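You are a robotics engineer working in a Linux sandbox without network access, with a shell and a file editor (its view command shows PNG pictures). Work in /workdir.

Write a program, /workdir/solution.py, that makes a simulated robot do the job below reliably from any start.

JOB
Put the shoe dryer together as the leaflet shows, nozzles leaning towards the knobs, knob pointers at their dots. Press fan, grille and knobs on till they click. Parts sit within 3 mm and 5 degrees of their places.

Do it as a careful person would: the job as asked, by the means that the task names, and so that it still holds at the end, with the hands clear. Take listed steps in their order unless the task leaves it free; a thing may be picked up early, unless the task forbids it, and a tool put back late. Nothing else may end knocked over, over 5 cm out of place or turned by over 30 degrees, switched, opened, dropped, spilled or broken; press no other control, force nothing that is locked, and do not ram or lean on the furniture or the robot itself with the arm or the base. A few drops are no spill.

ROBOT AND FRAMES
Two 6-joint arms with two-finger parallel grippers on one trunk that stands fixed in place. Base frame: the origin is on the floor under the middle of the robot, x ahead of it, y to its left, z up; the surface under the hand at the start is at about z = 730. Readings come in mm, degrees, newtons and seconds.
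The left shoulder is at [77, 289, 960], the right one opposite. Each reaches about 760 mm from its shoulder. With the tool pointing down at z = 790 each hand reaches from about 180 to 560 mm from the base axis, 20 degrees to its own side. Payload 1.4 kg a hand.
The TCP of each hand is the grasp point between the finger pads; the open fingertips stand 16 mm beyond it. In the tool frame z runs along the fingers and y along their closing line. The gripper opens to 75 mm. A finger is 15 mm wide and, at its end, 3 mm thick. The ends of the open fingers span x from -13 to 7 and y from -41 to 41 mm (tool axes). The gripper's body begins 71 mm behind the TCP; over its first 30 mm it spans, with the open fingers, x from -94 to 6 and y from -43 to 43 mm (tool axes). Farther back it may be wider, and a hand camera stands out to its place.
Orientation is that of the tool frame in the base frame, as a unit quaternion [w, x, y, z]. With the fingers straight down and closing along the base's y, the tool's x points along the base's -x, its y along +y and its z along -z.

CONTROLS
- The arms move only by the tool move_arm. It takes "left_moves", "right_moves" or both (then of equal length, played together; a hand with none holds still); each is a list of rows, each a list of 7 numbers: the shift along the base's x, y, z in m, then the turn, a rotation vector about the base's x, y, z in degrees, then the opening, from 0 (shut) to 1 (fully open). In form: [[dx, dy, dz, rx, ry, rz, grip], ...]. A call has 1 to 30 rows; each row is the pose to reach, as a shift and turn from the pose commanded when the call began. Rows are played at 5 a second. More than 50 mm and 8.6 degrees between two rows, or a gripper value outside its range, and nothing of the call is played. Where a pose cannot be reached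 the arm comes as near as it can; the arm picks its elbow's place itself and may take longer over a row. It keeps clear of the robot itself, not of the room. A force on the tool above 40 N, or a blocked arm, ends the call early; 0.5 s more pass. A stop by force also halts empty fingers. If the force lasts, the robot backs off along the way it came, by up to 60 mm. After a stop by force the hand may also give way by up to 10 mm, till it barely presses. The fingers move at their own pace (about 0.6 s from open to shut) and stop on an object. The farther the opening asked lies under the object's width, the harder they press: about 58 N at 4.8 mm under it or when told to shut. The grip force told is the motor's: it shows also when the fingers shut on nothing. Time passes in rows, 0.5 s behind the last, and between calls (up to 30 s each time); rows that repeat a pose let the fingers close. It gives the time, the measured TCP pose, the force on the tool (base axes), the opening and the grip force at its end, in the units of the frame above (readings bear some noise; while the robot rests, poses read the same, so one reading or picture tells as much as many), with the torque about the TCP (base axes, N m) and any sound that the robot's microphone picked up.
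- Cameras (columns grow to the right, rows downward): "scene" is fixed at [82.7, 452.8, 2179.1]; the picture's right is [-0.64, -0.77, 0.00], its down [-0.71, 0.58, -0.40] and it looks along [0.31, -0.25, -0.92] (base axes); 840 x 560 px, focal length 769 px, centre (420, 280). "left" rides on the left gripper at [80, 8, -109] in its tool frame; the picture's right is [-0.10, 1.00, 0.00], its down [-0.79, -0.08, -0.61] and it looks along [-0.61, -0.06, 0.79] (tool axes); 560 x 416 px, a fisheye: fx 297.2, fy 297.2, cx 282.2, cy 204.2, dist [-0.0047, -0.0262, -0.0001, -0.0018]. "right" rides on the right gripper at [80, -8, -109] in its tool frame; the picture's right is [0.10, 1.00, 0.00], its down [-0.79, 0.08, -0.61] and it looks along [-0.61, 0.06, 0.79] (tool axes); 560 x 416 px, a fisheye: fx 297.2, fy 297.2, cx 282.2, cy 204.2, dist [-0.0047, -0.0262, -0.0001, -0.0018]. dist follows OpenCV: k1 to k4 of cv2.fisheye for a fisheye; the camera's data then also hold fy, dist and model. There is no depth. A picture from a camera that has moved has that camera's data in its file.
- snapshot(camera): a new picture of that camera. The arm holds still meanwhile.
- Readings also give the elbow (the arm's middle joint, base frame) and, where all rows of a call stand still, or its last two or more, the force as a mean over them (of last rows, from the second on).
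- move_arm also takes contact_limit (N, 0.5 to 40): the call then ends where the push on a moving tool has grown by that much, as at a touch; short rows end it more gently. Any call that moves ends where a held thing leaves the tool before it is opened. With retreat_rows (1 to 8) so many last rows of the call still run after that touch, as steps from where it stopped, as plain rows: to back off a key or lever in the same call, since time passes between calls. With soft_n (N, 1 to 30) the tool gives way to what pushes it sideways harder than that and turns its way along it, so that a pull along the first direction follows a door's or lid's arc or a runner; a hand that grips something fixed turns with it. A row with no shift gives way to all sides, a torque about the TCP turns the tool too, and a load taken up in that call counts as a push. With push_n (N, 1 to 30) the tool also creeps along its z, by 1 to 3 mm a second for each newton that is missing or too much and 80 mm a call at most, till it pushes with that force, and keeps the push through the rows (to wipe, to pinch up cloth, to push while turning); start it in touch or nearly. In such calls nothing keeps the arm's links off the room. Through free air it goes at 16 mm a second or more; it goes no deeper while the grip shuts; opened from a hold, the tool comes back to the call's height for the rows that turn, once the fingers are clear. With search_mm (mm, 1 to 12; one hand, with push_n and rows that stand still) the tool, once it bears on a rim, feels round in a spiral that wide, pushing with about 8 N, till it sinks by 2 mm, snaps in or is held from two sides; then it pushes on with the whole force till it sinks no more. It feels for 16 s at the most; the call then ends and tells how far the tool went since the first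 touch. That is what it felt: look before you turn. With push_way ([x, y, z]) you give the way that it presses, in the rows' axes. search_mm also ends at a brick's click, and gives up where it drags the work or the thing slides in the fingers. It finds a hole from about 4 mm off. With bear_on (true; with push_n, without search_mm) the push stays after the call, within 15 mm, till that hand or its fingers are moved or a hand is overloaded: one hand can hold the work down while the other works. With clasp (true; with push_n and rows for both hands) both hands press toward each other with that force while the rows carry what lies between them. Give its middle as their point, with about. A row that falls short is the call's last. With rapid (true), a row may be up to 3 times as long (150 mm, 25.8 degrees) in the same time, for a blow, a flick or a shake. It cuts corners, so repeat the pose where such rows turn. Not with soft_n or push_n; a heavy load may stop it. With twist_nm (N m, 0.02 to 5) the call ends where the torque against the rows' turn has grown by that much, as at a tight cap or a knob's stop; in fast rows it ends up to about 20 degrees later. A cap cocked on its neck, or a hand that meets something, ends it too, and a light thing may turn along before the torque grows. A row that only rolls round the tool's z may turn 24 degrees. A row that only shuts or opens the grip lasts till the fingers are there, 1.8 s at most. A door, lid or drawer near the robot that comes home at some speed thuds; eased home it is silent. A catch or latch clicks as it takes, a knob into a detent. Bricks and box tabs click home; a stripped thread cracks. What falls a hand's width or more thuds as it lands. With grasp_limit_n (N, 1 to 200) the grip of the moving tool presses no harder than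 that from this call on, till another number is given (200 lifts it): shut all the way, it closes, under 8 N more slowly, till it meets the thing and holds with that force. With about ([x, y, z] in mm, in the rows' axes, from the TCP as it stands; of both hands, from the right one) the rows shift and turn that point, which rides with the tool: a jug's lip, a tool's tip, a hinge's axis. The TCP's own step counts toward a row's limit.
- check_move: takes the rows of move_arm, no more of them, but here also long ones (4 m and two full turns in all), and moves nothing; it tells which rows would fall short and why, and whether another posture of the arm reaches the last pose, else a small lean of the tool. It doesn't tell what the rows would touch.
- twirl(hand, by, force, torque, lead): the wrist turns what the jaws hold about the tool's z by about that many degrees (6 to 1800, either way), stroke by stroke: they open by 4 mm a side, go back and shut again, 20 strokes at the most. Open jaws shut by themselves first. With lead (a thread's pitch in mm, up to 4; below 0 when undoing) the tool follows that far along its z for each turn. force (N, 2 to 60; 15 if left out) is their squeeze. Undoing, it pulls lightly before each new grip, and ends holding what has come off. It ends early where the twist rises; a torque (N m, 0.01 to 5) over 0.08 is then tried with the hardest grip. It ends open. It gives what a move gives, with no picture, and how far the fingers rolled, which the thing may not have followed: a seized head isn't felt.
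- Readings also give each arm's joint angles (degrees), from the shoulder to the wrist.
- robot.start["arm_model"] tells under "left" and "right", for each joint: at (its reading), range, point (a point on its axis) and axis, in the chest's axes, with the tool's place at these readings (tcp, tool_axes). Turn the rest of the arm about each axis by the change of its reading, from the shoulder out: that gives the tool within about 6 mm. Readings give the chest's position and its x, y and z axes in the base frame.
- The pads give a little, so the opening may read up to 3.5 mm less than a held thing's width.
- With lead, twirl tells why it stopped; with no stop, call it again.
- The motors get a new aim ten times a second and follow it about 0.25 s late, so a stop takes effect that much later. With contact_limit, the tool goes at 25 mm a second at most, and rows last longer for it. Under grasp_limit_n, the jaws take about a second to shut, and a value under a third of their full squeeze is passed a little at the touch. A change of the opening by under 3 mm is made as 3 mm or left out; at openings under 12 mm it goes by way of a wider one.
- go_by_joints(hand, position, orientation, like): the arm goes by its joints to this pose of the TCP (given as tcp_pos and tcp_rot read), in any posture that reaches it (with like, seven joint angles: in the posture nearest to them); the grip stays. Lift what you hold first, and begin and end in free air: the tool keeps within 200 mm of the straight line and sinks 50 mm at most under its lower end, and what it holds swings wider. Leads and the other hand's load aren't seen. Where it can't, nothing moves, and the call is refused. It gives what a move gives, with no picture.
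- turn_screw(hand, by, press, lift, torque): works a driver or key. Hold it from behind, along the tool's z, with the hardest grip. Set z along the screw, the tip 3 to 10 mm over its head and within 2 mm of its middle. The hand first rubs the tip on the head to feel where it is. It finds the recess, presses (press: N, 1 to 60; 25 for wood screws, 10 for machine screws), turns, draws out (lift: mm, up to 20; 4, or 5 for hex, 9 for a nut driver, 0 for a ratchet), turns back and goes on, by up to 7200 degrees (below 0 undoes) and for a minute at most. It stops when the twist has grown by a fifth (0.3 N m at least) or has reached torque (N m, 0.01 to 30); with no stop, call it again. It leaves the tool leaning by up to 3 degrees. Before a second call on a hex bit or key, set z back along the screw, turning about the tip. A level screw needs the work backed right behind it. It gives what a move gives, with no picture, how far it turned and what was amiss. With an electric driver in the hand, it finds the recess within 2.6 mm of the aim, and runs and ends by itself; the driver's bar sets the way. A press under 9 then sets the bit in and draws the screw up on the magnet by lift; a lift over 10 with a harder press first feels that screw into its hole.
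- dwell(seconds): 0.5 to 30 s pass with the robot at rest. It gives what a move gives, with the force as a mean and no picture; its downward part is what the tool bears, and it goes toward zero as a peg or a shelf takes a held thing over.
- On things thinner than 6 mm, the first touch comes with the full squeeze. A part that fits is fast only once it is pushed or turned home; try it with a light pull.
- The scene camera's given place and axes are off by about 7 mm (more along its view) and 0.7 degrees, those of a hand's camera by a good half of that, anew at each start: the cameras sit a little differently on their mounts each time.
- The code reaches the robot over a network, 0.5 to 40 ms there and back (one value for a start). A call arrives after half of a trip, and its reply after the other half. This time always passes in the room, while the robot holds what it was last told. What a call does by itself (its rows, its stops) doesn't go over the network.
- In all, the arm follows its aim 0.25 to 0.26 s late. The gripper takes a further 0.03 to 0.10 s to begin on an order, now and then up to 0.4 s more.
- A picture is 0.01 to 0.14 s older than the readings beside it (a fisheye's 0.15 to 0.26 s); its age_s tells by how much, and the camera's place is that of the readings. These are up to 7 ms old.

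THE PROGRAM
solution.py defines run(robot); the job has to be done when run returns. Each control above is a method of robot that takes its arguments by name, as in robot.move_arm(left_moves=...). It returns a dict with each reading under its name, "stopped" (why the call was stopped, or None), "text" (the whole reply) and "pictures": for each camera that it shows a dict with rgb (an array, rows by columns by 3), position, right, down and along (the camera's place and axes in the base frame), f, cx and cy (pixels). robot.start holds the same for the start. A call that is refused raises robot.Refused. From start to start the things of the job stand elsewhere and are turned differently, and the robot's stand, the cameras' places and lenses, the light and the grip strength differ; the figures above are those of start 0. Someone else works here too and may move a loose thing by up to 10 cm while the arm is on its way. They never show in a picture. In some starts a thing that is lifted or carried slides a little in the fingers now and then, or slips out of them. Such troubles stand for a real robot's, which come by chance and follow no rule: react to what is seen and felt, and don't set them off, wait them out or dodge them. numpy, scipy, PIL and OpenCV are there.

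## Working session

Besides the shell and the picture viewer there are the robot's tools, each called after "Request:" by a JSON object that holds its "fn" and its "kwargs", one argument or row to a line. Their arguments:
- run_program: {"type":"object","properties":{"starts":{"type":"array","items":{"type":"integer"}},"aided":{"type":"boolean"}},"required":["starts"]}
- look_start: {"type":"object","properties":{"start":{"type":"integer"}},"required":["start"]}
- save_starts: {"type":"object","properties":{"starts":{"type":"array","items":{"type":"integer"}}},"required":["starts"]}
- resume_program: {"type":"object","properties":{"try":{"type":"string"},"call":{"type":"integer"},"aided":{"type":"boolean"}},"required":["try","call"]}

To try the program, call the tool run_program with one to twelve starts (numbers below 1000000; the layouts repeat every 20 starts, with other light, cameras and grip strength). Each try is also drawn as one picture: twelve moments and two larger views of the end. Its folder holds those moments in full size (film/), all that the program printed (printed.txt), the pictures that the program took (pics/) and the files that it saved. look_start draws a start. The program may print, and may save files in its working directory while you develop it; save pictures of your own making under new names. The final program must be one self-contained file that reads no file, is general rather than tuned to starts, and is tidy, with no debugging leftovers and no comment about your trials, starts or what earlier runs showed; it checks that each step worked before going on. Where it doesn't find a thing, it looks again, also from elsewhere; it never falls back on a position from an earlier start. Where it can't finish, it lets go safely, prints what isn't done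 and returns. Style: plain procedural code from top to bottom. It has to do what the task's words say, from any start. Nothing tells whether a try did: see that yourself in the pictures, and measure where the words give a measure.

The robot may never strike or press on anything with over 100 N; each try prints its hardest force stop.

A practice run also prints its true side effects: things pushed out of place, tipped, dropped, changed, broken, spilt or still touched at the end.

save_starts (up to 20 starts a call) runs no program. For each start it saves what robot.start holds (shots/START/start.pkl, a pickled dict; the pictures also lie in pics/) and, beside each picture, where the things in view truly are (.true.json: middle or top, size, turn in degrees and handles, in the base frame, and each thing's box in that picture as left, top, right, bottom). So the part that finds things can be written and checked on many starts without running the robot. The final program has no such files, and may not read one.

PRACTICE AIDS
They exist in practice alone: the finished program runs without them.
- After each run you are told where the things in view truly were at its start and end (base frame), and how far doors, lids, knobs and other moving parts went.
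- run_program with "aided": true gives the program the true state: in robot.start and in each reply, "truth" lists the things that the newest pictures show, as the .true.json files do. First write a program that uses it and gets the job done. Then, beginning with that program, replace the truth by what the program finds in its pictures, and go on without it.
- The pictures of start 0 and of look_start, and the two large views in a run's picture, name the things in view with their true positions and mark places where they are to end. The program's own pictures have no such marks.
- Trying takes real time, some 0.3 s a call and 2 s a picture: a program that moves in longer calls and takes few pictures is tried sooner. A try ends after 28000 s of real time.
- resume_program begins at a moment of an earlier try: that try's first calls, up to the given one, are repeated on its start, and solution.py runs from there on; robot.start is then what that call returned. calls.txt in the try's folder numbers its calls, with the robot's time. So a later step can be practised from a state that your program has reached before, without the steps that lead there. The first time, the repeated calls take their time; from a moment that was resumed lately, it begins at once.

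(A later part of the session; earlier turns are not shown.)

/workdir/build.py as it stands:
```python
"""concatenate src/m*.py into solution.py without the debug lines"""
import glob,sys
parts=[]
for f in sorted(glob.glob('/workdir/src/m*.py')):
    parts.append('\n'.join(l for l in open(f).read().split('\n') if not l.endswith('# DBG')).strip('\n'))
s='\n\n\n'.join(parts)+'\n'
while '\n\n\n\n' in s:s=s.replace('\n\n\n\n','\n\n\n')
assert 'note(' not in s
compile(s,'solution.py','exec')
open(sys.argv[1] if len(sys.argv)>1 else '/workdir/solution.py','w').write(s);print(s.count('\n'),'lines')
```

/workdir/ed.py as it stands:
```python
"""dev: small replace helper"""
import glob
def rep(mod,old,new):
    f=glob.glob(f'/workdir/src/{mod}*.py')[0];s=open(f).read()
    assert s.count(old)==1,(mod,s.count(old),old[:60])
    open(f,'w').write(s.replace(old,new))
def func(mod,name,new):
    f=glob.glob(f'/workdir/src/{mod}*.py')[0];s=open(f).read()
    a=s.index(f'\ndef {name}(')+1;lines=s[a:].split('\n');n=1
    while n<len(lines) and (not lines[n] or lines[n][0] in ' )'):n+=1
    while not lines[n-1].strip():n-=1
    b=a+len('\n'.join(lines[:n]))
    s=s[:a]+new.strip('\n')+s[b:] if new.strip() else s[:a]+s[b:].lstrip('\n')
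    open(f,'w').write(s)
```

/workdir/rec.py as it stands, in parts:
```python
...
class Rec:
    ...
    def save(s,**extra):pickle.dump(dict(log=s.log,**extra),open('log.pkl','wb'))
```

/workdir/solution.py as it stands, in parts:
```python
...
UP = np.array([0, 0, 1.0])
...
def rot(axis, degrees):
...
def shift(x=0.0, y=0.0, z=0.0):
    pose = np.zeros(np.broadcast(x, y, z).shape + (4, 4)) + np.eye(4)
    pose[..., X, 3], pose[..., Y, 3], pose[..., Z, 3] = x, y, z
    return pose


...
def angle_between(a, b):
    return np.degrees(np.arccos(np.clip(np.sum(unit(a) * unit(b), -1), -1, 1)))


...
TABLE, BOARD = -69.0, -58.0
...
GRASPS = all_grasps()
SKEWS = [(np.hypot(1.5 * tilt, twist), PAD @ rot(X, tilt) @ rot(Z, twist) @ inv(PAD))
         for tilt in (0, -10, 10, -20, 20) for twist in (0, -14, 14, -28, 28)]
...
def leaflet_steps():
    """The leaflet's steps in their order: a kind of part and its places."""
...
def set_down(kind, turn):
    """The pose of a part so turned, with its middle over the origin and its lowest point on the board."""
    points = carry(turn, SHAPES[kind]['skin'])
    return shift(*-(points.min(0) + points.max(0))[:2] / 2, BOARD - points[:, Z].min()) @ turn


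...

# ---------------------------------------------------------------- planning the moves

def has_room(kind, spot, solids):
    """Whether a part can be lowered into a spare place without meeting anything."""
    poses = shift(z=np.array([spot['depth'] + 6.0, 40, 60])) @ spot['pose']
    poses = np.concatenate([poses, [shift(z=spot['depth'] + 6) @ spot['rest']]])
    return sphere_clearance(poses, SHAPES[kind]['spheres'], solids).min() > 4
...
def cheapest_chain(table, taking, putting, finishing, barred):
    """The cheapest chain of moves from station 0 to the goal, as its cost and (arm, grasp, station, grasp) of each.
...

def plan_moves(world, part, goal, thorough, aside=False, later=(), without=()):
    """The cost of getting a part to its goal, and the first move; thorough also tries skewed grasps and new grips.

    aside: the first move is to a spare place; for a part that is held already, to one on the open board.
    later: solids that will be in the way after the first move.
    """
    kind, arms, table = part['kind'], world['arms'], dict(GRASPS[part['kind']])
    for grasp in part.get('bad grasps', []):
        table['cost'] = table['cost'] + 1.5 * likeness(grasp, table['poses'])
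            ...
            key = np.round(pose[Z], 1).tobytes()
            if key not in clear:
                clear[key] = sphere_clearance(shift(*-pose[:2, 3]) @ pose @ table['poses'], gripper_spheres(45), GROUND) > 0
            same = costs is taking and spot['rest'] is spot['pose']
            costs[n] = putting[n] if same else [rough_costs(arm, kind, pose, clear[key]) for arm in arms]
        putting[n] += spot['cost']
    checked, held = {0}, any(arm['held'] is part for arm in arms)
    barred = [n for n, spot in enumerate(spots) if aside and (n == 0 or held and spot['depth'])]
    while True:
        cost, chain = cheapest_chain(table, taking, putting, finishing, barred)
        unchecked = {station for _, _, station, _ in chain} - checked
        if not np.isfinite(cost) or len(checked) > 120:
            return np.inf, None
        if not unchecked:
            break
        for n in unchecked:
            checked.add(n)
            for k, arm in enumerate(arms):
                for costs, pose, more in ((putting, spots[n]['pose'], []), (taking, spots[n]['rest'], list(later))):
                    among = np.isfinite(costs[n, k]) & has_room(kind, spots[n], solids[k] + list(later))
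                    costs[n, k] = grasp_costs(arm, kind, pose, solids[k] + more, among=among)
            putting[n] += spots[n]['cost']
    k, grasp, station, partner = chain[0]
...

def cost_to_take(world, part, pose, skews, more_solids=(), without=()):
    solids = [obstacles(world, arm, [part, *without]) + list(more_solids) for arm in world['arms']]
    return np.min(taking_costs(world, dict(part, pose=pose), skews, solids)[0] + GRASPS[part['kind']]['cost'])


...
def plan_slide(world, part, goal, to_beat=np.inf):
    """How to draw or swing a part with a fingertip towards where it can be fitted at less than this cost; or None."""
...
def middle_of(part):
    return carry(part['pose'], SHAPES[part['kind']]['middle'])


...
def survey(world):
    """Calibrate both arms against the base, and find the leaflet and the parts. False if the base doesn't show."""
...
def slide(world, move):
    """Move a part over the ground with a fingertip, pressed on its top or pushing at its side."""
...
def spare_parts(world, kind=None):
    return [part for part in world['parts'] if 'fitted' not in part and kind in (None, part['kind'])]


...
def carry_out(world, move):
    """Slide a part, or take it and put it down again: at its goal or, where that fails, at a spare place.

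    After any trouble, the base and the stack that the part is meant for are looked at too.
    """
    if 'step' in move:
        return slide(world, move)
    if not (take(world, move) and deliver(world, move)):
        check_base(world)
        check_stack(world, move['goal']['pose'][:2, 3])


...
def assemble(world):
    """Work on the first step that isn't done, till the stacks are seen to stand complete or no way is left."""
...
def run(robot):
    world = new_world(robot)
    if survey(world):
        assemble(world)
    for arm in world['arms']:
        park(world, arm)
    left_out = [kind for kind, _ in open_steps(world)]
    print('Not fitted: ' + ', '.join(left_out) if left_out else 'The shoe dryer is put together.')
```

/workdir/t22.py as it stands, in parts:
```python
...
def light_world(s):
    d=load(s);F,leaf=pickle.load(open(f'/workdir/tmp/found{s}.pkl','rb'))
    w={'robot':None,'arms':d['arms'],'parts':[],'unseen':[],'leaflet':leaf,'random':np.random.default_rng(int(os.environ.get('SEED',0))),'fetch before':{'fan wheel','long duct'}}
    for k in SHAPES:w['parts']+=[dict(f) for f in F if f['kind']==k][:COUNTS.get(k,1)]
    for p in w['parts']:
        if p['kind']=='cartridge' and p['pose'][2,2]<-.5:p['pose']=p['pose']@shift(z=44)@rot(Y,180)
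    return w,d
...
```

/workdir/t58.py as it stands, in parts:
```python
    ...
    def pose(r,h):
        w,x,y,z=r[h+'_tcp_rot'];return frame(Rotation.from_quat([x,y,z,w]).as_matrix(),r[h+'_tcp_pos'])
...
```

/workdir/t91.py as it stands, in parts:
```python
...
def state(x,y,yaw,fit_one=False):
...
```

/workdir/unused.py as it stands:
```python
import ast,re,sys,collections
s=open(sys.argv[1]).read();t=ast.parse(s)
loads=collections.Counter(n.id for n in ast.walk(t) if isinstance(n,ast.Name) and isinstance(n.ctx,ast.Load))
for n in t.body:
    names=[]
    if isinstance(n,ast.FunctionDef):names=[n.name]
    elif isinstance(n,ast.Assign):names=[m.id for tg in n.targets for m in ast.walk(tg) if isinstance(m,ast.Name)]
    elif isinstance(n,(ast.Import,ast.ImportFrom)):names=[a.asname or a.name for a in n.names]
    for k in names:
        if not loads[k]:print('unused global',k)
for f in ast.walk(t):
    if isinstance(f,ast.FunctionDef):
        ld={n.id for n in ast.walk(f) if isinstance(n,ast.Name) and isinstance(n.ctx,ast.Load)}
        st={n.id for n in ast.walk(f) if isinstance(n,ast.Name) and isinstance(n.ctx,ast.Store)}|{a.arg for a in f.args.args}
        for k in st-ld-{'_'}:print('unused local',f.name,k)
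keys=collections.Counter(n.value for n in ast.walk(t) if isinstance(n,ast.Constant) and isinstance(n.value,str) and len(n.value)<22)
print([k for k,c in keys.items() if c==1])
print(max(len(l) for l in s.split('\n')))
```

```bash
cd /workdir; sed -n 1822,2006p solution.py; cat t39.py; cat t91.py; ls -d runs/*start16 runs/*start116 runs/*start56 runs/*start36 2>/dev/null
```

```text
def screens_of(world, part):
    return FIXTURES + loose_solids(world, [part])


def middle_of(part):
    return carry(part['pose'], SHAPES[part['kind']]['middle'])


def is_over_base(part, margin=0):
    return distance_to(BASE, middle_of(part) * [1, 1, 0]) <= margin


def missing_parts(world):
    kinds = [part['kind'] for part in world['parts']]
    return {kind: COUNTS.get(kind, 1) - kinds.count(kind) for kind in SHAPES if kinds.count(kind) < COUNTS.get(kind, 1)}


def forget(world, part):
    world['parts'] = [other for other in world['parts'] if other is not part]


def views_of_area(world, region, count, earlier=()):
    x, y = np.meshgrid(*(np.linspace(low, high, int((high - low) / 40) + 2) for low, high in region.T[:2]))
    points = np.column_stack([x.ravel(), y.ravel(), np.full(x.size, -40)])
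    points[distance_to(BASE, points) < 0, Z] = 10
    return look_from(world, choose_views(world, world['arms'], points, (260, 360), count, [view['pose'] for view in earlier]))


def views_of_part(world, part, count, earlier=()):
    points = carry(part['pose'], SHAPES[part['kind']]['inside'][:14])
    points[:, Z] = np.where(distance_to(BASE, points) < 1, 2, points[:, Z])
    arms = [arm for arm in world['arms'] if arm['held'] is None]
    return look_from(world, choose_views(world, arms, points, (200, 280), count, [view['pose'] for view in earlier], [part]))


def look_closer(world, part, views=()):
    """Look at a part from more sides and put its pose right. If it doesn't show there, it is forgotten."""
    views = list(views)
    for count in (3 - min(len(views), 1), 2):
        views += views_of_part(world, part, count, views)
        kinds = [kind for kind in missing_parts(world) if kind.endswith('duct') and part['kind'].endswith('duct')]
        guesses = [(kind, part['pose']) for kind in dict.fromkeys([part['kind']] + kinds)]
        finding = best_reading(views, guesses, screens_of(world, part), world['random']) if views else part
        if finding['quality'] > BEYOND_DOUBT:
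            break
    if finding['quality'] > SURE_ENOUGH:
        part.update(finding)
        return True
    forget(world, part)
    return False


def add_parts(world, views, region):
    """Add the missing parts that the views show in a region, and make sure of the doubtful ones."""
    findings = find_parts(views, missing_parts(world), region, loose_solids(world), world['random'])
    for finding in findings:
        if finding['quality'] > BEYOND_DOUBT and finding['kind'] in missing_parts(world):
            world['parts'].append(finding)
    doubtful = [finding for finding in findings if finding['quality'] <= BEYOND_DOUBT]
    for k, finding in enumerate(doubtful):
        if finding['kind'] in missing_parts(world):
            world['parts'].append(finding)
            world['unseen'] += [body for other in doubtful[k + 1:] for body in moved(other['pose'], SHAPES[other['kind']]['solids'])]
            look_closer(world, finding, showing(views, middle_of(finding))[:4])
            world['unseen'] = []


def look_on_base(world):
    """Search the base's top, where a grey part is hardly darker than a shadow."""
    region = BASE[0][:3, 3] * [1, 1, 0] + np.array([[-150, -205, -8], [150, 205, 75]])
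    views = views_of_area(world, region + [[80, 80, 0], [-80, -80, 0]], 7)
    for view in views:
        label_hues(view, view['arm']['tint'], world['leaflet'], True)
    add_parts(world, views, region)


def look_for_missing(world, near=None):
    """Search for the missing parts: round a point, if one is given, on the base, and then on the whole table."""
    regions = [(WHOLE_TABLE, 14)] * 2
    if near is not None:
        regions.insert(0, (np.clip(near + np.array([[-170, -170, -999], [170, 170, 999]]), *WHOLE_TABLE), 7))
    views = []
    for k, (region, count) in enumerate(regions):
        if missing_parts(world) and k == 1:
            look_on_base(world)
        if missing_parts(world):
            views += views_of_area(world, region + [[50, 50, 0], [-50, -50, 0]], count, views)
            add_parts(world, views, region)


def find_again(world, part, views=()):
    """Find a part that isn't quite where it was thought to be."""
    if not look_closer(world, part, views):
        look_for_missing(world, middle_of(part))


def survey(world):
    """Calibrate both arms against the base, and find the leaflet and the parts. False if the base doesn't show."""
    world['unseen'] = [solid(0, 0, 600, 900, TABLE, 50), solid(450, 330, 300, 330, TABLE, 330)]
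    first, second = world['arms']
    for arm in world['arms']:
        follow(world, arm, [parking(arm)])
    if not find_kit(world, first):
        return False
    second['kit guess'] = inv(first['stand'])
    set_calibration(second, second['calibration'])
    if not find_kit(world, second):
        return False
    for arm in world['arms']:
        set_opening(world, arm, 0)
    views = views_of_area(world, np.array([[-190, -470], [290, 470]]), 22)
    for arm in world['arms']:
        own = ([view for view in views if view['arm'] is arm]
               or look_from(world, choose_views(world, [arm], np.array([[-50, 200.0 * arm['side'], BOARD]]), (260, 360), 4)))
        if not own:
            return False
        colour = np.median(np.vstack([board_colours(view) for view in own]), 0)
        arm['tint'] = colour / colour[1]
    for _ in range(2):
        for view in views:
            label_hues(view, view['arm']['tint'], world['leaflet'])
        world['leaflet'] = world['leaflet'] or find_leaflet(views, world['random'])
    world['unseen'] = []
    add_parts(world, views, WHOLE_TABLE)
    look_for_missing(world)
    return True


def base_shift(world, arm):
    """The step by which a picture shows the base to be moved on its board; None if it doesn't tell."""
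    view, screens, on_base = take_view(world, arm), robot_shelf(arm) + loose_solids(world), KIT_EDGES[:, Z] == 0
    fit_camera(view, (4, 2.5, 1.5), screens, KIT_EDGES[~on_base], MODEL_ERROR)
    fits = []
    for x, y, turn in np.vstack([np.zeros(3), world['random'].normal(0, [10, 10, 2], (100, 3))]):
        trial = dict(view, pose=shift(x, y) @ rot(Z, turn) @ view['pose'])
        _, matched, share = fit_camera(trial, (7, 5, 3, 2, 1.5), screens, KIT_EDGES[on_base], spread((15, 15, 0.3), (0.05, 0.05, 3)))
        fits.append((matched * (share > 0.35), view['pose'] @ inv(trial['pose'])))
        if matched > 25 and share > 0.7:
            break
    matched, change = max(fits, key=lambda fit: fit[0])
    return gap(np.eye(4), change) if matched > 20 else None


def check_base(world):
    """See whether the base was shifted and, if so, move all that goes with it."""
    points, steps = KIT_EDGES[KIT_EDGES[:, Z] == 0, :3][::5] + UP, []
    for arm, joints in in_short_order(choose_views(world, world['arms'], points, (230, 300), 4)):
        use_arm(world, arm)
        steps.append(base_shift(world, arm) if travel(world, arm, joints) else None)
    steps = [step for step in steps if step is not None]
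    steps = [step for step in steps if norm(step - np.median(steps, 0)) < 1.5]
    x, y, *_, turn = np.mean(steps, 0) if len(steps) > 1 else np.zeros(6)
    change = shift(x, y) @ rot(Z, turn)
    if norm(carry(change, points) - points, axis=1).max() < 1.3:
        return
    on_base = KIT_EDGES[:, Z] == 0
    KIT_EDGES[on_base] = np.hstack([carry(change, KIT_EDGES[on_base, :3]), KIT_EDGES[on_base, 3:] @ change[:3, :3].T])
    for body in [BASE] + HOLES + WELL_WALLS:
        body[0][:] = change @ body[0]
    for goal in [goal for _, places in world['steps'] for goal in places]:
        goal['pose'] = goal['rest'] = change @ goal['pose']
    for part in world['parts']:
        if is_over_base(part):
            part['pose'] = change @ part['pose']


def check_part(world, arm, part):
    """Look at a part from where the hand is about to take it, and refine its pose. False if it is elsewhere."""
    view, before = look(world, arm), part['pose']
    prior = inv(inv(part['information'] + spread(10, 15)) + inv(spread(1, 1.5)))
    finding = match([view], part['kind'], before, screens_of(world, part), (4, 3, 2, 1.5), prior)
    just_found = part.pop('doubted', False)
    if finding['quality'] < 0.3:
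        if not just_found:
            part['doubted'] = True
            find_again(world, part)
        return just_found
    part.update(pose=finding['pose'], information=finding['information'] + prior)
    if part['kind'].endswith('knob'):
        read_marks([view], part)
    return norm(gap(before, part['pose'])[3:]) < 10


def match_load(world, arm, view, in_hand, may_slip):
"""kinematic dry run of the planner on saved surveys"""
from dev import *
import dev
from t22 import light_world
for s in map(int,sys.argv[1:]):
    w,d=light_world(s);w['time']=0;w['steps']=leaflet_steps();w['t0']=t=time.time();out=[]
    for a in w['arms']:a['held']=None
    def co(world,m):
        if 'step' in m:return sl(world,m)
        p=m['part'];out.append(f"{p['kind'][0]}{p['kind'][1]}:{m['arm']['name'][0]}"+(f"s{m['skew']:.0f}" if m['skew'] else '')+(f"/{m['slant']:.0f}" if m['slant']>50 else '')+('' if m['last'] else '>'))
        p['pose']=m['to']['rest']
        if m['last']:p['fitted']=True;m['goal']['part']=p
        else:p['detours']=p.get('detours',0)+1
    def sl(world,m):
        p=m['part'];out.append(f"SLIDE{m['press']}:{m['arm']['name'][0]}{fmt(m['step'][:2])}");p['pose']=m['change']@p['pose'];p['slides']=p.get('slides',0)+1
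    dev.slide=sl;dev.carry_out=co;dev.find_again=lambda *a:None;dev.look_for_missing=lambda *a:None
    dev.note=lambda tag,v,k,p,*r:out.append(tag.upper()) if tag in('early','NO PLAN') else None
    dev.check_stack=dev.check_base=lambda *a:None;assemble(w);left=[k for k,_ in open_steps(w)]
    print(s,d['origin'][:2],' '.join(out),'LEFT' if left else '',[(p['kind'],middle_of(p).round(),round(tilt_of(p['pose']))) for p in spare_parts(w,left[0])] if left else '',round(time.time()-t),flush=True)
"""dry run from the state after a short duct fell behind the base in layout 12"""
from dev import *
import dev
from t22 import light_world
def state(x,y,yaw,fit_one=False):
    w,d=light_world(12);w['time']=0;w['steps']=leaflet_steps();w['t0']=time.time()
    for a in w['arms']:a['held']=None
    for kind,places in w['steps'][:7]:
        for p,g in zip(spare_parts(w,kind),places):p['pose']=g['pose'];p['fitted']=True;g['part']=p
    A=min(spare_parts(w,'short duct'),key=lambda p:norm(middle_of(p)[:2]-[189,98]));B=[p for p in spare_parts(w,'short duct') if p is not A][0]
    m=middle_of(A);A['pose']=shift(x,y)@rot(Z,yaw+103)@shift(-m[0],-m[1])@A['pose']
    B['pose']=shift(-170,-60)@set_down('short duct',rot(X,90))
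    N=min(spare_parts(w,'nozzle'),key=lambda p:norm(middle_of(p)[:2]-[168,-189]));N['pose']=shift(-89,-289)@set_down('nozzle',rot(Y,-69))
    return w,A,B
if __name__=='__main__':
    w,A,B=state(*map(float,sys.argv[1:4]))
    print(middle_of(A),A['pose'][:3,2])
    solids=obstacles(w,w['arms'][0],[A]);t=time.time()
    slides=free_drags(w,A,solids)+free_swings(w,A,solids)
    print(len(slides),sorted({len(s['tools']) for s in slides}),time.time()-t)
    for s in slides:
        c0=cost_to_take(w,A,s['change']@A['pose'],SKEWS[:1]);c1=cost_to_take(w,A,s['change']@A['pose'],[k for k in SKEWS if k[0]<22]) if np.isinf(c0) else c0
        way=sliding_tool(w,A,s['tools'],s['step'])
        if np.isfinite(c1) or way is not None:
            print(' ',s['press'],s['step'].round(),round(gap(np.eye(4),s['change'])[5]),round(c0,1),round(c1,1),None if way is None else way[0]['name'])
    print(time.time()-t)
runs/010_start16
runs/028_start56
runs/036_start116
```

```bash
cd /workdir; grep -n "KNOB_OUTLINE\b.*=\|^TABLE\|^BOARD\|^GROUND\|^FINGER_" solution.py; sed -n 681,700p solution.py; cat > t98.py <<'E'
"""dry run: a knob on its side in front of the board"""
from dev import *
import dev
from t22 import light_world
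w,d=light_world(16);w['time']=0;w['steps']=leaflet_steps();w['t0']=time.time()
for a in w['arms']:a['held']=None
for kind,places in w['steps'][:5]:
    for p,g in zip(spare_parts(w,kind),places):p['pose']=g['pose'];p['fitted']=True;g['part']=p
K=spare_parts(w,'timer knob')[0];goal=w['steps'][5][1][0]
print(d['origin'],len(GRASPS['timer knob']['poses']))
for x,yaw,roll in eval(sys.argv[1]):
    turn=rot(Z,yaw)@rot(Y,90)@rot(Z,roll);pose=shift(x,-4,TABLE-BOARD)@set_down('timer knob',turn)
    K['pose']=pose;t=time.time()
    c0=cost_to_take(w,K,pose,SKEWS[:1]);c1=cost_to_take(w,K,pose,SKEWS)
    cost,m=plan_moves(w,K,goal,True)
    print(x,yaw,roll,middle_of(K).round(),'take',round(c0,1),round(c1,1),'plan',round(cost,1),None if m is None else (m['arm']['name'],m['skew'],round(m['width'],1),m['last'],np.round((pose@m['grasp']@m['skewing'])[:3,1:3].T,2).tolist()),round(time.time()-t),flush=True)
E
OMP_NUM_THREADS=1 python3 t98.py "[(-217,90,0),(-217,-90,0),(-222,90,0),(-217,0,0)]"
```

```text
102:FINGER_Z = np.array([16, 0, -20, -40, -53.5, -68])
103:FINGER_FRONT = np.array([5.9, 6.3, 7.2, 7.4, 8.2, 5.0])
104:FINGER_BACK = np.array([-5.7, -19.6, -37.3, -56.4, -93, -88])
105:FINGER_INNER = np.array([0.1, 0.1, 1.3, 2.6, 2.0, 2.0])
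106:FINGER_OUTER = np.array([3, 4.9, 9.6, 18.5, 23.8, 24])
203:TABLE, BOARD = -69.0, -58.0
204:TABLE_FRONT = -230
214:BOARD_MIDDLE, BOARD_HALF = (-35, 0), (160, 390)
252:GROUND = [solid(0, 0, 2000, 2000, TABLE - 300, TABLE), solid(*BOARD_MIDDLE, *BOARD_HALF, TABLE, BOARD)]
338:FINGER_ERROR = np.array([0.45, 0.25, 1.0])
588:GROUND_HUE, WHITE, UNSURE, GREY, TEAL, GREEN, YELLOW, ORANGE, RED, BLUE = range(10)
688:KNOB_OUTLINE = [(13.3, 0), (11.15, 17.6)]
def round_shape(hue, outline):
    """A turned part from its outline of (radius, z), two entries for each step."""
    steps = zip(outline[::2], outline[1::2])
    solids = [solid(0, 0, (r0 + r1) / 2, (r0 + r1) / 2, z0, z1, (r0 + r1) / 2) for (r0, z0), (r1, z1) in steps]
    return new_shape(hue, [ring(r, r, r, z, 32) for r, z in outline], solids)


KNOB_OUTLINE = [(13.3, 0), (11.15, 17.6)]
SHAPES = {
    'fan wheel': round_shape(ORANGE, [(30.3, 0), (30.3, 14), (7.75, 14), (7.75, 25)]),
    'dust filter': round_shape(YELLOW, [(38.1, 0), (38.1, 3.2), (7.6, 3.2), (7.6, 13.7)]),
    'grille': round_shape(GREY, [(38.2, 0), (38.2, 5.8), (42.9, 5.8), (42.9, 12.5), (10, 12.5), (10, 27)]),
    'cartridge': new_shape(GREEN, [ring(18, 6, 2.4, z) for z in (0, 44)], [solid(0, 0, 18, 6, 0, 44, 2.4)]),
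    'heat knob': round_shape(RED, KNOB_OUTLINE),
    'timer knob': round_shape(BLUE, KNOB_OUTLINE),
    'long duct': duct_shape(103),
    'short duct': duct_shape(78),
    'nozzle': nozzle_shape(),
}
for name, shape in SHAPES.items():
[449.  41. 799.] 1392
-217 90 0 [-216.   -4.  -56.] take inf 4.9 plan 8.6 ('left', np.float64(28.0), np.float64(25.4), np.False_, [[-0.88, 0.44, -0.16], [-0.0, -0.34, -0.94]]) 13
-217 -90 0 [-218.   -4.  -56.] take inf 4.9 plan 8.6 ('left', np.float64(28.0), np.float64(25.4), np.False_, [[0.88, 0.44, 0.16], [-0.0, 0.34, -0.94]]) 13
-222 90 0 [-221.   -4.  -56.] take 1.4 1.4 plan 4.3 ('left', np.float64(0.0), np.float64(25.1), np.True_, [[0.97, -0.0, -0.26], [-0.17, -0.77, -0.62]]) 5
-217 0 0 [-217.   -5.  -56.] take 1.7 1.7 plan 5.2 ('left', np.float64(0.0), np.float64(25.4), np.False_, [[0.0, 1.0, 0.0], [-0.34, 0.0, -0.94]]) 20
```

```bash
cd /workdir; python3 - <<'E'
from PIL import Image
W=Image.new('RGB',(1500,500))
for k,(f,c) in enumerate((('374_right',(262,93)),('377_right',(263,115)),('360_right',(286,95)))):
    im=Image.open(f'runs/041_start136/pics/{f}.png').crop((c[0]-45,c[1]-45,c[0]+45,c[1]+45)).resize((500,500),Image.BICUBIC).point(lambda v:min(255,int(v*1.6)))
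    W.paste(im,(k*500,0))
W.save('tmp/v2.png')
E
sed -n 2095,2128p solution.py; sed -n 2237,2254p solution.py; sed -n 2334,2362p solution.py
```

```text
def load_pose(arm):
    return tool_now(arm) @ arm['in hand']


def still_held(world, arm):
    """Whether the fingers still have their part; if not, it is looked for below them."""
    if arm['held'] is not None and arm['width'] < 5:
        part, arm['held'] = arm['held'], None
        forget(world, part)
        world['fetch before'].add(part['kind'])
        straight(world, arm, shift(z=30) @ tool_now(arm))
        look_for_missing(world, load_pose(arm)[:3, 3])
    return arm['held'] is not None


def let_go(world, arm, move):
    """Loosen the fingers, so that the part comes to rest between them, then open them and draw the hand back."""
    for opening in (arm['width'] + 6, max(move['room'], arm['width'] + 12)):
        set_opening(world, arm, opening)
    arm['held'] = None
    straight(world, arm, tool_now(arm) @ shift(z=-move['back']), 8)


def play_in_grip(move):
    """How far a part may sit off the planned grasp: more if it is taken askew, or if it rocks on a nozzle's bend."""
    rocking = (move['part']['kind'] == 'nozzle') * (1 if abs(move['grasp'][Y, Y]) < 0.5 else 0.2)
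    return HOLDING + np.maximum(TWISTING * min(move['skew'], 20) / 20, ROCKING * rocking)


def holds_after(move, error):
    """How a part may sit in fingers that shut with this error at the pads: straightened, or still askew in part or whole."""
    askew = gap(np.eye(4), inv(PAD) @ inv(move['skewing']) @ PAD)
    return [PAD @ error @ nudge(np.eye(4), share * askew) @ inv(PAD) @ inv(move['grasp']) for share in (0, 0.5, 1)]

def hover(world, arm, spot):
    """Hold the part just above a place, going by pictures of both. False if that can't be done as it is held."""
    solids = around(obstacles(world, arm, [arm['held']]), spot['pose'][:3, 3])
    for _ in range(2):
        if not check_load(world, arm) and spot['depth']:
            return False
        end = spot['pose'] @ inv(arm['in hand'])
        tool = shift(z=spot['depth'] + spot['neck'] + HOVER) @ end
        away, stations = gap(tool_now(arm), tool), np.array([tool, end])
        if (norm(away[3:]) > 25 or joint_room(arm, stations).min() < 0
                or arm_clearance(arm, joints_for(arm, stations), gripper_spheres(arm['width']), solids).min() < -4):
            return False
        far = norm(away) > 12 or norm(away[3:]) > 5
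        if (far and not straight(world, arm, shift(z=6) @ tool, 6)) or not settle(world, arm, tool):
            return False
    return True


def put(world, move):
    """Bring the held part to its place and let it go there. False if it is still in the fingers, or lost."""
    arm, part, spot = move['arm'], move['part'], move['to']
    above = shift(z=max(lift_from(spot['pose']), spot['depth'] + 18)) @ spot['pose'] @ inv(arm['in hand'])
    if joint_room(arm, above) < 0 or not travel(world, arm, joints_for(arm, above)):
        return False
    world['heard'] = []
    if spot['depth']:
        done = insert(world, arm, spot)
        if done and spot['clicks']:
            if load_pose(arm)[Z, 3] > spot['pose'][Z, 3] + 3.5:
                grip_anew(world, arm, spot)
            done = (not part['kind'].endswith('knob') or set_pointer(world, arm, spot)) and press_home(world, arm, spot)
    else:
        done = hover(world, arm, spot) and bear(world, arm, shift(z=-1) @ spot['pose'], -1.5 * UP, -UP)
    if not done:
        straight(world, arm, above, 6)
        return False
    ease_off(world, arm)
    let_go(world, arm, move)
    part.update(pose=spot['rest'], information=spread(3, 3))
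    return True


# ---------------------------------------------------------------- the job

EASY = 3.5
TIME_ALLOWED, MOST_MOVES = 6000, 120
```

View /workdir/tmp/v2.png

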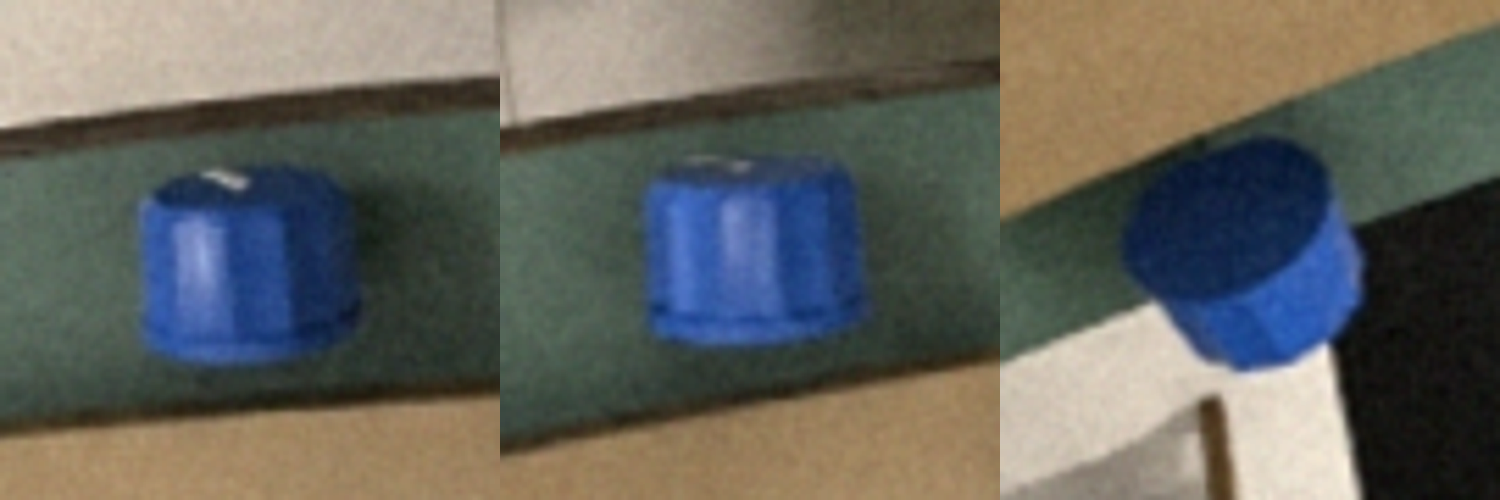

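```bash
cd /workdir; (OMP_NUM_THREADS=1 python3 t98.py "[(-217,180,0),(-217,180,90)]" &  OMP_NUM_THREADS=1 python3 t98.py "[(-217,178,-80),(-160,180,0)]"; wait)
```

```text
[449.  41. 799.] 1392
-217 180 0 [-217.   -3.  -56.] take 1.5 1.5 plan 7.0 ('right', np.float64(0.0), np.float64(26.4), np.False_, [[0.0, 1.0, 0.0], [-0.34, 0.0, -0.94]]) 19
[449.  41. 799.] 1392
-217 178 -80 [-217.   -4.  -55.] take 1.5 1.5 plan inf None 30
-160 180 0 [-160.   -3.  -56.] take inf inf plan inf None 3
-217 180 90 [-217.   -4.  -56.] take 1.5 1.5 plan inf None 28
```

```bash
cd /workdir; cat dev.py | head -30; cat > t99.py <<'E'
"""dry run: a knob on its side in front of the board, search without limit"""
from dev import *
import dev,inspect,collections
from t22 import light_world
w,d=light_world(16);w['time']=0;w['steps']=leaflet_steps();w['t0']=time.time()
for a in w['arms']:a['held']=None
for kind,places in w['steps'][:5]:
    for p,g in zip(spare_parts(w,kind),places):p['pose']=g['pose'];p['fitted']=True;g['part']=p
K=spare_parts(w,'timer knob')[0];goal=w['steps'][5][1][0]
src=open('solution.py').read();src=src[src.index('def plan_moves'):src.index('def cost_to_take')]
src=src.replace('> 120','> 260').replace("        if not unchecked:\n","        if len(checked)%10<2 or not unchecked:print(len(checked),round(cost,2),[(int(a),int(angle_between(table['poses'][g][:3,2],-UP)),int(s),int(angle_between(spots[s]['pose'][:3,2],UP)),spots[s]['pose'][:2,3].round().tolist()) for a,g,s,p in chain],flush=True)\n        if not unchecked:\n")
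exec(src,dev.__dict__)
for x,yaw,roll in eval(sys.argv[1]):
    turn=rot(Z,yaw)@rot(Y,90)@rot(Z,roll);pose=shift(x,-4,TABLE-BOARD)@set_down('timer knob',turn)
    K['pose']=pose;t=time.time()
    cost,m=dev.plan_moves(w,K,goal,True)
    print(x,yaw,roll,'plan',round(cost,1),round(time.time()-t),flush=True)
E
(OMP_NUM_THREADS=1 timeout 70 python3 t99.py "[(-217,180,90)]" >tmp/a.txt &  OMP_NUM_THREADS=1 timeout 70 python3 t99.py "[(-217,178,-80)]" >tmp/b.txt; wait); cat tmp/a.txt; echo; cat tmp/b.txt
```

```text
"""load src modules into one namespace for offline work"""
import glob,sys,pickle,time,json
import numpy as np
np.set_printoptions(precision=2,suppress=True,linewidth=170)
for _f in sorted(glob.glob('/workdir/src/m*.py')):
    exec(compile(open(_f).read(),_f,'exec'))
def mont(ims,cols,out,scale=1,labels=None):
    ims=[cv2.resize(i,None,fx=scale,fy=scale,interpolation=cv2.INTER_CUBIC if scale>1 else cv2.INTER_AREA) if scale!=1 else i.copy() for i in ims]
    H=max(i.shape[0] for i in ims);W=max(i.shape[1] for i in ims)
    rows=(len(ims)+cols-1)//cols;M=np.zeros((rows*H,cols*W,3),np.uint8)
    for k,i in enumerate(ims):
        y,x=k//cols*H,k%cols*W;M[y:y+i.shape[0],x:x+i.shape[1]]=i
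        if labels is not None: cv2.putText(M,str(labels[k]),(x+4,y+14),0,0.45,(0,255,255),1)
    cv2.imwrite(out,M)
def bgr(v):return np.ascontiguousarray(np.clip(v['rgb'],0,255).astype(np.uint8)[...,::-1])
SURVEYS={int(f.split('start')[1].split('/')[0]):f for f in sorted(glob.glob('/workdir/runs/008_*/log.pkl')+glob.glob('/workdir/runs/010_*/log.pkl')+glob.glob('/workdir/runs/*/survey.pkl'))}
def load(s):
    d=pickle.load(open(SURVEYS[s],'rb'))
    for v in d['views']:v['rgb']=v['rgb'].astype(np.float32);v['open']=v['open'].astype(np.float32)
    for a in d['arms']:
        set_calibration(a,a['calibration']);a['drift']=np.eye(4);a['aim']=a['joints'];a['tcp seen']=[]
        a['sightings']=[q if len(q)==3 else (solve_joints(a['side'],links(a['side'],q[0])[-1]@q[1]),q[2],q[3]) for q in a['sightings']]
    o=np.mean([inv(a['stand'])[:3,3] for a in d['arms']],0);d['origin']=np.array([round((o[0]-399)/50)*50+399,round((o[1]+59)/50)*50-59,799.])
    T={}
    for f in glob.glob(f'/workdir/shots/{s%20}/pics/*.true.json'):
        for t in json.load(open(f))['things']:T[tuple(t['centre'])]=dict(t,c=np.array(t['centre'])-d['origin'])
    d['truth']=list(T.values());return d
HC=np.array([[90,120,140],[255,255,255],[190,170,190],[30,30,30],[200,200,0],[0,200,0],[0,255,255],[0,130,255],[0,0,230],[255,60,0]],np.uint8)
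def hueim(v):return HC[v['hues']]*(v['open'][...,None]>0)
def prep(d):
1 7.85 [(0, 109, 723, 90, [-124.0, 22.0]), (0, 70, 241, 35, [-163.0, 31.0]), (0, 10, 0, 0, [-57.0, -32.0])]
11 7.85 [(0, 109, 760, 90, [-118.0, 186.0]), (0, 70, 279, 35, [-165.0, 197.0]), (0, 10, 0, 0, [-57.0, -32.0])]
21 7.85 [(0, 109, 765, 90, [-117.0, 203.0]), (0, 70, 314, 35, [-163.0, 107.0]), (0, 10, 0, 0, [-57.0, -32.0])]
31 7.85 [(0, 109, 798, 90, [-111.0, 103.0]), (0, 70, 326, 35, [-163.0, -44.0]), (0, 10, 0, 0, [-57.0, -32.0])]
41 7.85 [(0, 109, 832, 90, [-89.0, 171.0]), (0, 70, 358, 35, [-89.0, 178.0]), (0, 10, 0, 0, [-57.0, -32.0])]
51 7.85 [(0, 109, 836, 90, [-83.0, 185.0]), (0, 70, 320, 35, [-167.0, 103.0]), (0, 10, 0, 0, [-57.0, -32.0])]
61 7.85 [(1, 109, 739, 90, [-96.0, -210.0]), (1, 70, 263, 35, [-103.0, -212.0]), (1, 10, 0, 0, [-57.0, -32.0])]
71 7.85 [(1, 109, 749, 90, [-113.0, -290.0]), (1, 70, 275, 35, [-133.0, -286.0]), (1, 10, 0, 0, [-57.0, -32.0])]
81 7.85 [(1, 109, 773, 90, [-114.0, -126.0]), (1, 70, 305, 35, [-166.0, -358.0]), (1, 10, 0, 0, [-57.0, -32.0])]
91 7.85 [(1, 109, 785, 90, [-114.0, -366.0]), (1, 70, 310, 35, [-165.0, -362.0]), (1, 10, 0, 0, [-57.0, -32.0])]
101 7.85 [(1, 109, 810, 90, [-112.0, -49.0]), (1, 70, 341, 35, [-62.0, -269.0]), (1, 10, 0, 0, [-57.0, -32.0])]
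111 7.87 [(1, 109, 823, 90, [-52.0, -267.0]), (1, 70, 304, 35, [-165.0, -358.0]), (1, 10, 0, 0, [-57.0, -32.0])]
121 7.89 [(1, 109, 775, 90, [-112.0, -117.0]), (1, 70, 267, 35, [-135.0, -283.0]), (1, 10, 0, 0, [-57.0, -32.0])]
131 7.91 [(1, 109, 747, 90, [-121.0, -294.0]), (0, 40, 291, 35, [-164.0, -118.0]), (0, 10, 0, 0, [-57.0, -32.0])]
141 7.93 [(1, 109, 743, 90, [-110.0, -203.0]), (1, 50, 5, 0, [-165.0, 30.0]), (0, 10, 0, 0, [-57.0, -32.0])]
151 7.93 [(1, 109, 826, 90, [-63.0, -262.0]), (1, 50, 42, 0, [-165.0, 195.0]), (0, 10, 0, 0, [-57.0, -32.0])]
161 7.95 [(1, 109, 816, 90, [-128.0, -41.0]), (0, 80, 350, 35, [-88.0, 182.0]), (0, 10, 0, 0, [-57.0, -32.0])]
170 8.0 [(1, 109, 737, 90, [-100.0, -217.0]), (1, 70, 272, 35, [-136.0, -287.0]), (1, 10, 0, 0, [-57.0, -32.0])]
171 8.0 [(1, 109, 737, 90, [-100.0, -217.0]), (1, 70, 292, 35, [-166.0, -118.0]), (0, 10, 0, 0, [-57.0, -32.0])]
180 8.01 [(1, 109, 789, 90, [-118.0, -351.0]), (1, 50, 89, 0, [-165.0, -45.0]), (0, 10, 0, 0, [-57.0, -32.0])]
181 8.01 [(1, 109, 789, 90, [-118.0, -351.0]), (1, 50, 90, 0, [-165.0, -45.0]), (0, 10, 0, 0, [-57.0, -32.0])]
190 8.01 [(1, 109, 789, 90, [-118.0, -351.0]), (1, 50, 91, 0, [-165.0, -45.0]), (0, 10, 0, 0, [-57.0, -32.0])]
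191 8.01 [(1, 109, 789, 90, [-118.0, -351.0]), (1, 50, 98, 0, [-60.0, -270.0]), (1, 10, 0, 0, [-57.0, -32.0])]
195 8.02 [(1, 109, 737, 90, [-100.0, -217.0]), (1, 70, 263, 35, [-103.0, -212.0]), (1, 10, 0, 0, [-57.0, -32.0])]
-217 180 90 plan 8.0 41

1 7.95 [(0, 109, 962, 90, [-125.0, 23.0]), (0, 50, 6, 0, [-165.0, 30.0]), (0, 10, 0, 0, [-57.0, -32.0])]
11 7.95 [(0, 109, 1005, 90, [-118.0, 204.0]), (0, 50, 90, 0, [-165.0, -45.0]), (0, 10, 0, 0, [-57.0, -32.0])]
21 7.95 [(1, 109, 977, 90, [-99.0, -216.0]), (1, 50, 37, 0, [-165.0, 195.0]), (0, 10, 0, 0, [-57.0, -32.0])]
31 7.95 [(1, 109, 993, 90, [-116.0, -277.0]), (1, 50, 96, 0, [-165.0, -45.0]), (0, 10, 0, 0, [-57.0, -32.0])]
41 7.95 [(0, 109, 1072, 90, [-89.0, 171.0]), (0, 50, 55, 0, [-165.0, -120.0]), (0, 10, 0, 0, [-57.0, -32.0])]
51 7.95 [(1, 109, 1013, 90, [-115.0, -127.0]), (1, 50, 36, 0, [-135.0, -285.0]), (1, 10, 0, 0, [-57.0, -32.0])]
61 7.95 [(1, 109, 1028, 90, [-115.0, -353.0]), (1, 50, 83, 0, [-165.0, 105.0]), (0, 10, 0, 0, [-57.0, -32.0])]
71 7.95 [(1, 109, 1066, 90, [-63.0, -262.0]), (1, 50, 105, 0, [-60.0, -270.0]), (1, 10, 0, 0, [-57.0, -32.0])]
81 7.95 [(0, 109, 1047, 90, [-120.0, -54.0]), (0, 50, 487, 35, [-167.0, 29.0]), (0, 10, 0, 0, [-57.0, -32.0])]
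91 7.95 [(1, 109, 1015, 90, [-111.0, -119.0]), (0, 50, 489, 35, [-166.0, 28.0]), (0, 10, 0, 0, [-57.0, -32.0])]
101 7.95 [(1, 109, 1061, 90, [-53.0, -276.0]), (1, 50, 570, 35, [-167.0, -45.0]), (0, 10, 0, 0, [-57.0, -32.0])]
111 7.97 [(0, 109, 1039, 90, [-112.0, 108.0]), (0, 50, 524, 35, [-167.0, 194.0]), (0, 10, 0, 0, [-57.0, -32.0])]
121 8.01 [(0, 109, 1075, 90, [-81.0, 181.0]), (0, 50, 525, 35, [-166.0, 193.0]), (0, 10, 0, 0, [-57.0, -32.0])]
131 8.03 [(0, 109, 1037, 90, [-113.0, 99.0]), (0, 70, 595, 35, [-92.0, 179.0]), (0, 10, 0, 0, [-57.0, -32.0])]
141 8.03 [(1, 109, 991, 90, [-111.0, -284.0]), (1, 70, 491, 35, [-163.0, 28.0]), (0, 10, 0, 0, [-57.0, -32.0])]
151 8.07 [(1, 109, 1022, 90, [-125.0, -367.0]), (1, 50, 119, 0, [-90.0, 180.0]), (0, 10, 0, 0, [-57.0, -32.0])]
161 8.1 [(1, 109, 1054, 90, [-124.0, -37.0]), (1, 50, 120, 0, [-90.0, 180.0]), (0, 10, 0, 0, [-57.0, -32.0])]
171 8.11 [(1, 109, 1017, 90, [-116.0, -112.0]), (1, 50, 510, 35, [-137.0, -284.0]), (1, 10, 0, 0, [-57.0, -32.0])]
180 8.19 [(1, 109, 993, 90, [-116.0, -277.0]), (1, 40, 538, 35, [-164.0, -122.0]), (0, 10, 0, 0, [-57.0, -32.0])]
181 8.19 [(1, 109, 993, 90, [-116.0, -277.0]), (1, 40, 539, 35, [-163.0, -121.0]), (0, 10, 0, 0, [-57.0, -32.0])]
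190 8.2 [(1, 109, 977, 90, [-99.0, -216.0]), (1, 70, 542, 35, [-164.0, -358.0]), (1, 10, 0, 0, [-57.0, -32.0])]
191 8.21 [(1, 109, 993, 90, [-116.0, -277.0]), (1, 40, 499, 35, [-107.0, -211.0]), (1, 10, 0, 0, [-57.0, -32.0])]
200 8.21 [(1, 109, 993, 90, [-116.0, -277.0]), (1, 40, 583, 35, [-62.0, -270.0]), (1, 10, 0, 0, [-57.0, -32.0])]
201 8.21 [(1, 109, 993, 90, [-116.0, -277.0]), (1, 40, 584, 35, [-62.0, -271.0]), (1, 10, 0, 0, [-57.0, -32.0])]
210 8.21 [(1, 109, 993, 90, [-116.0, -277.0]), (1, 40, 490, 35, [-164.0, 28.0]), (0, 10, 0, 0, [-57.0, -32.0])]
-217 178 -80 plan 8.2 45
```

```bash
cd /workdir; cp -r src tmp/src_backup13; cat > tmp/e81.py <<'E'
from ed import *
rep('m08',"""    while True:
        cost, chain = cheapest_chain(table, taking, putting, finishing, barred)
        unchecked = {station for _, _, station, _ in chain} - checked
        if not np.isfinite(cost) or len(checked) > 120:
""","""    while True:
        if len(checked) > MOST_PLACES_CHECKED:
            putting[sorted(set(range(len(spots))) - checked)] = np.inf
        cost, chain = cheapest_chain(table, taking, putting, finishing, barred)
        unchecked = {station for _, _, station, _ in chain} - checked
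        if not np.isfinite(cost):
""")
rep('m08',"""planning the moves

def has_room""","""planning the moves

MOST_PLACES_CHECKED = 120


def has_room""")
E
PYTHONPATH=. python3 tmp/e81.py && python3 build.py && diff tmp/built_040.py solution.py; python3 unused.py solution.py
(OMP_NUM_THREADS=1 python3 t98.py "[(-217,180,90),(-217,180,45)]" &  OMP_NUM_THREADS=1 python3 t98.py "[(-217,178,-80),(-217,178,180)]"; wait)
```

```text
2538 lines
1586a1587,1589
> MOST_PLACES_CHECKED = 120
> 
> 
1690a1694,1695
>         if len(checked) > MOST_PLACES_CHECKED:
>             putting[sorted(set(range(len(spots))) - checked)] = np.inf
1693c1698
<         if not np.isfinite(cost) or len(checked) > 120:
---
>         if not np.isfinite(cost):
['left', 'heard: (.*)', 'ni,nij->nj', 'position', 'out of reach', '_joint angles', '_tcp_rot', '_gripper_width', 'down', 'along', 'A move was refused:', 'ij', 'Not fitted: ', '_mean force', 'f', 'fy', 'cx', 'cy', '_tcp_pos', '_ft_force', ', ', '_moves', 'constant']
133
[449.  41. 799.] 1392
-217 180 90 [-217.   -4.  -56.] take 1.5 1.5 plan 8.0 ('right', np.float64(0.0), np.float64(26.4), np.False_, [[0.0, 1.0, 0.0], [-0.34, 0.0, -0.94]]) 29
[449.  41. 799.] 1392
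-217 178 -80 [-217.   -4.  -55.] take 1.5 1.5 plan 8.2 ('right', np.float64(0.0), np.float64(26.4), np.False_, [[0.03, 0.98, -0.17], [-0.35, -0.15, -0.93]]) 29
-217 178 180 [-217.   -4.  -56.] take 1.5 1.5 plan 8.0 ('right', np.float64(0.0), np.float64(26.4), np.False_, [[0.03, 1.0, 0.0], [-0.34, 0.01, -0.94]]) 28
-217 180 45 [-217.   -4.  -56.] take 1.5 1.5 plan 9.9 ('right', np.float64(20.518284528683193), np.float64(26.4), np.False_, [[0.17, 0.95, 0.27], [-0.34, 0.31, -0.89]]) 29
```

```bash
cd /workdir; cp solution.py tmp/built_042.py; python3 - <<'E'
s=open('solution.py').read()
old="""    if survey(world):
        assemble(world)
"""
assert s.count(old)==1
s=s.replace(old,"""    if survey(world):
        world['steps'] = [step for step in world['steps'] if step[0] == 'timer knob']
        assemble(world)
""")
old="""    if 'step' in move:
        return slide(world, move)
"""
assert s.count(old)==1
s=s.replace(old,"""    print(round(world['time']), move['part']['kind'], middle_of(move['part']).round(), move['part']['pose'][:3, 2].round(2), move['arm']['name'], move.get('cost'), move.get('skew'), move.get('last'), flush=True)
"""+old)
open('solution.py','w').write(s)
E
grep -n "fetch before" solution.py; sed -n 2076,2096p solution.py
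cat > t100.py <<'E'
from t91 import *
w,A,B=state(197,180,-103)
g=w['steps'][7][1][0];B['pose']=g['pose'];B['fitted']=True;g['part']=B;goal=w['steps'][7][1][1]
for yaw in (-13,167):
    A['pose']=shift(197,180,TABLE-BOARD)@rot(Z,yaw+90)@set_down('short duct',rot(Y,90));t=time.time()
    print(yaw,middle_of(A),A['pose'][:3,2],cost_to_take(w,A,A['pose'],SKEWS),plan_moves(w,A,goal,True)[0],flush=True)
    s=plan_slide(w,A,goal);print(None if s is None else (s['step'],s['press']),time.time()-t,flush=True)
E
(OMP_NUM_THREADS=1 timeout 240 python3 t100.py > tmp/t100.txt 2>&1 &)
```

```text
430:             'fetch before': {'fan wheel', 'long duct'}}
2109:        world['fetch before'].add(part['kind'])
2523:        if kind in world['fetch before']:
2524:            world['fetch before'].remove(kind)
    if not all(is_off(part, goal['pose'] @ flip) for flip in look_alikes(kind)):
        part['pose'] = goal['pose']
    return part['pose'] is goal['pose']


def check_stack(world, socket):
    """Go down the stack on a socket till a part shows in its place; those above it count as loose again."""
    for goal in [goal for _, places in world['steps'] for goal in places][::-1]:
        if 'part' in goal and goal['depth'] == SPIGOT and norm(goal['pose'][:2, 3] - socket) < 40:
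            part = goal['part']
            views = views_of_part(world, part, 1)
            if not views or check_seat(world, part, dict(goal, pose=part['pose']), views):
                return
            del goal['part'], part['fitted']


# ---------------------------------------------------------------- taking and putting

HOVER = 4
FEELING_FORCE = 4
ENTERED = 2.6
```

Request:
{"fn": "run_program", "kwargs": {
  "starts": [136],
  "aided": true
}}

```text
start 136: the program ran to its end; ended at 472 s after 248 calls; force stops 0; side effects: none; picture: runs/042_start136/film.png
truly, at the start (base frame, mm): long duct middle [598.0, 339.0, 781.0], turned 12.0 degrees; dryer nozzle middle [533.0, -232.0, 784.0], turned -101.0 degrees; long duct middle [489.0, 231.0, 792.0], turned -90.0 degrees; dryer nozzle middle [528.0, -407.0, 751.0], turned 69.0 degrees; long duct middle [623.0, 197.0, 755.0], turned -93.0 degrees; dryer nozzle middle [491.0, -209.0, 760.0], turned -132.0 degrees; long duct middle [392.0, 406.0, 792.0], turned -103.0 degrees; dryer nozzle middle [384.0, -362.0, 757.0], turned 104.0 degrees; short duct middle [405.0, 259.0, 781.0], turned -117.0 degrees; charcoal cartridge middle [274.0, 344.0, 763.0], turned 142.0 degrees; short duct middle [610.0, 256.0, 769.0], turned -176.0 degrees; charcoal cartridge middle [304.0, 290.0, 763.0], turned -31.0 degrees; dust filter middle [280.0, -310.0, 748.0], turned 97.0 degrees; heat knob middle [260.0, 79.0, 750.0], turned 119.0 degrees; timer knob middle [232.0, 37.0, 742.0], turned 88.0 degrees; fan wheel middle [263.0, -94.0, 753.0], turned -71.0 degrees
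truly, at the end (base frame, mm): long duct middle [598.0, 339.0, 781.0], turned 12.0 degrees; dryer nozzle middle [533.0, -232.0, 784.0], turned -101.0 degrees; long duct middle [489.0, 231.0, 792.0], turned -90.0 degrees; dryer nozzle middle [528.0, -407.0, 751.0], turned 69.0 degrees; long duct middle [623.0, 197.0, 755.0], turned -93.0 degrees; dryer nozzle middle [491.0, -209.0, 760.0], turned -132.0 degrees; long duct middle [392.0, 406.0, 792.0], turned -103.0 degrees; dryer nozzle middle [384.0, -362.0, 757.0], turned 104.0 degrees; short duct middle [405.0, 259.0, 781.0], turned -117.0 degrees; charcoal cartridge middle [274.0, 344.0, 763.0], turned 142.0 degrees; short duct middle [610.0, 256.0, 769.0], turned -176.0 degrees; charcoal cartridge middle [304.0, 290.0, 763.0], turned -31.0 degrees; dust filter middle [280.0, -310.0, 748.0], turned 97.0 degrees; heat knob middle [260.0, 79.0, 750.0], turned 119.0 degrees; timer knob middle [392.0, 9.0, 808.0], turned -72.0 degrees; fan wheel middle [263.0, -94.0, 753.0], turned -71.0 degrees
204 timer knob [-216.   -5.  -58.] [-0.99  0.12 -0.01] right 8.630399046520743 0.0 False
274 timer knob [-101. -227.  -46.] [-0.89  0.46  0.04] right 5.00952130697128 20.518284528683193 True
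The shoe dryer is put together.
```

```bash
cd /workdir; cp tmp/built_042.py solution.py; cat tmp/t100.txt
```

```text
-13 [197.8  181.42 -55.3 ] [0.22 0.97 0.  ] inf inf
None 52.445263385772705
167 [196.2  178.58 -55.3 ] [-0.22 -0.97  0.  ] inf inf
None 47.71871876716614
```

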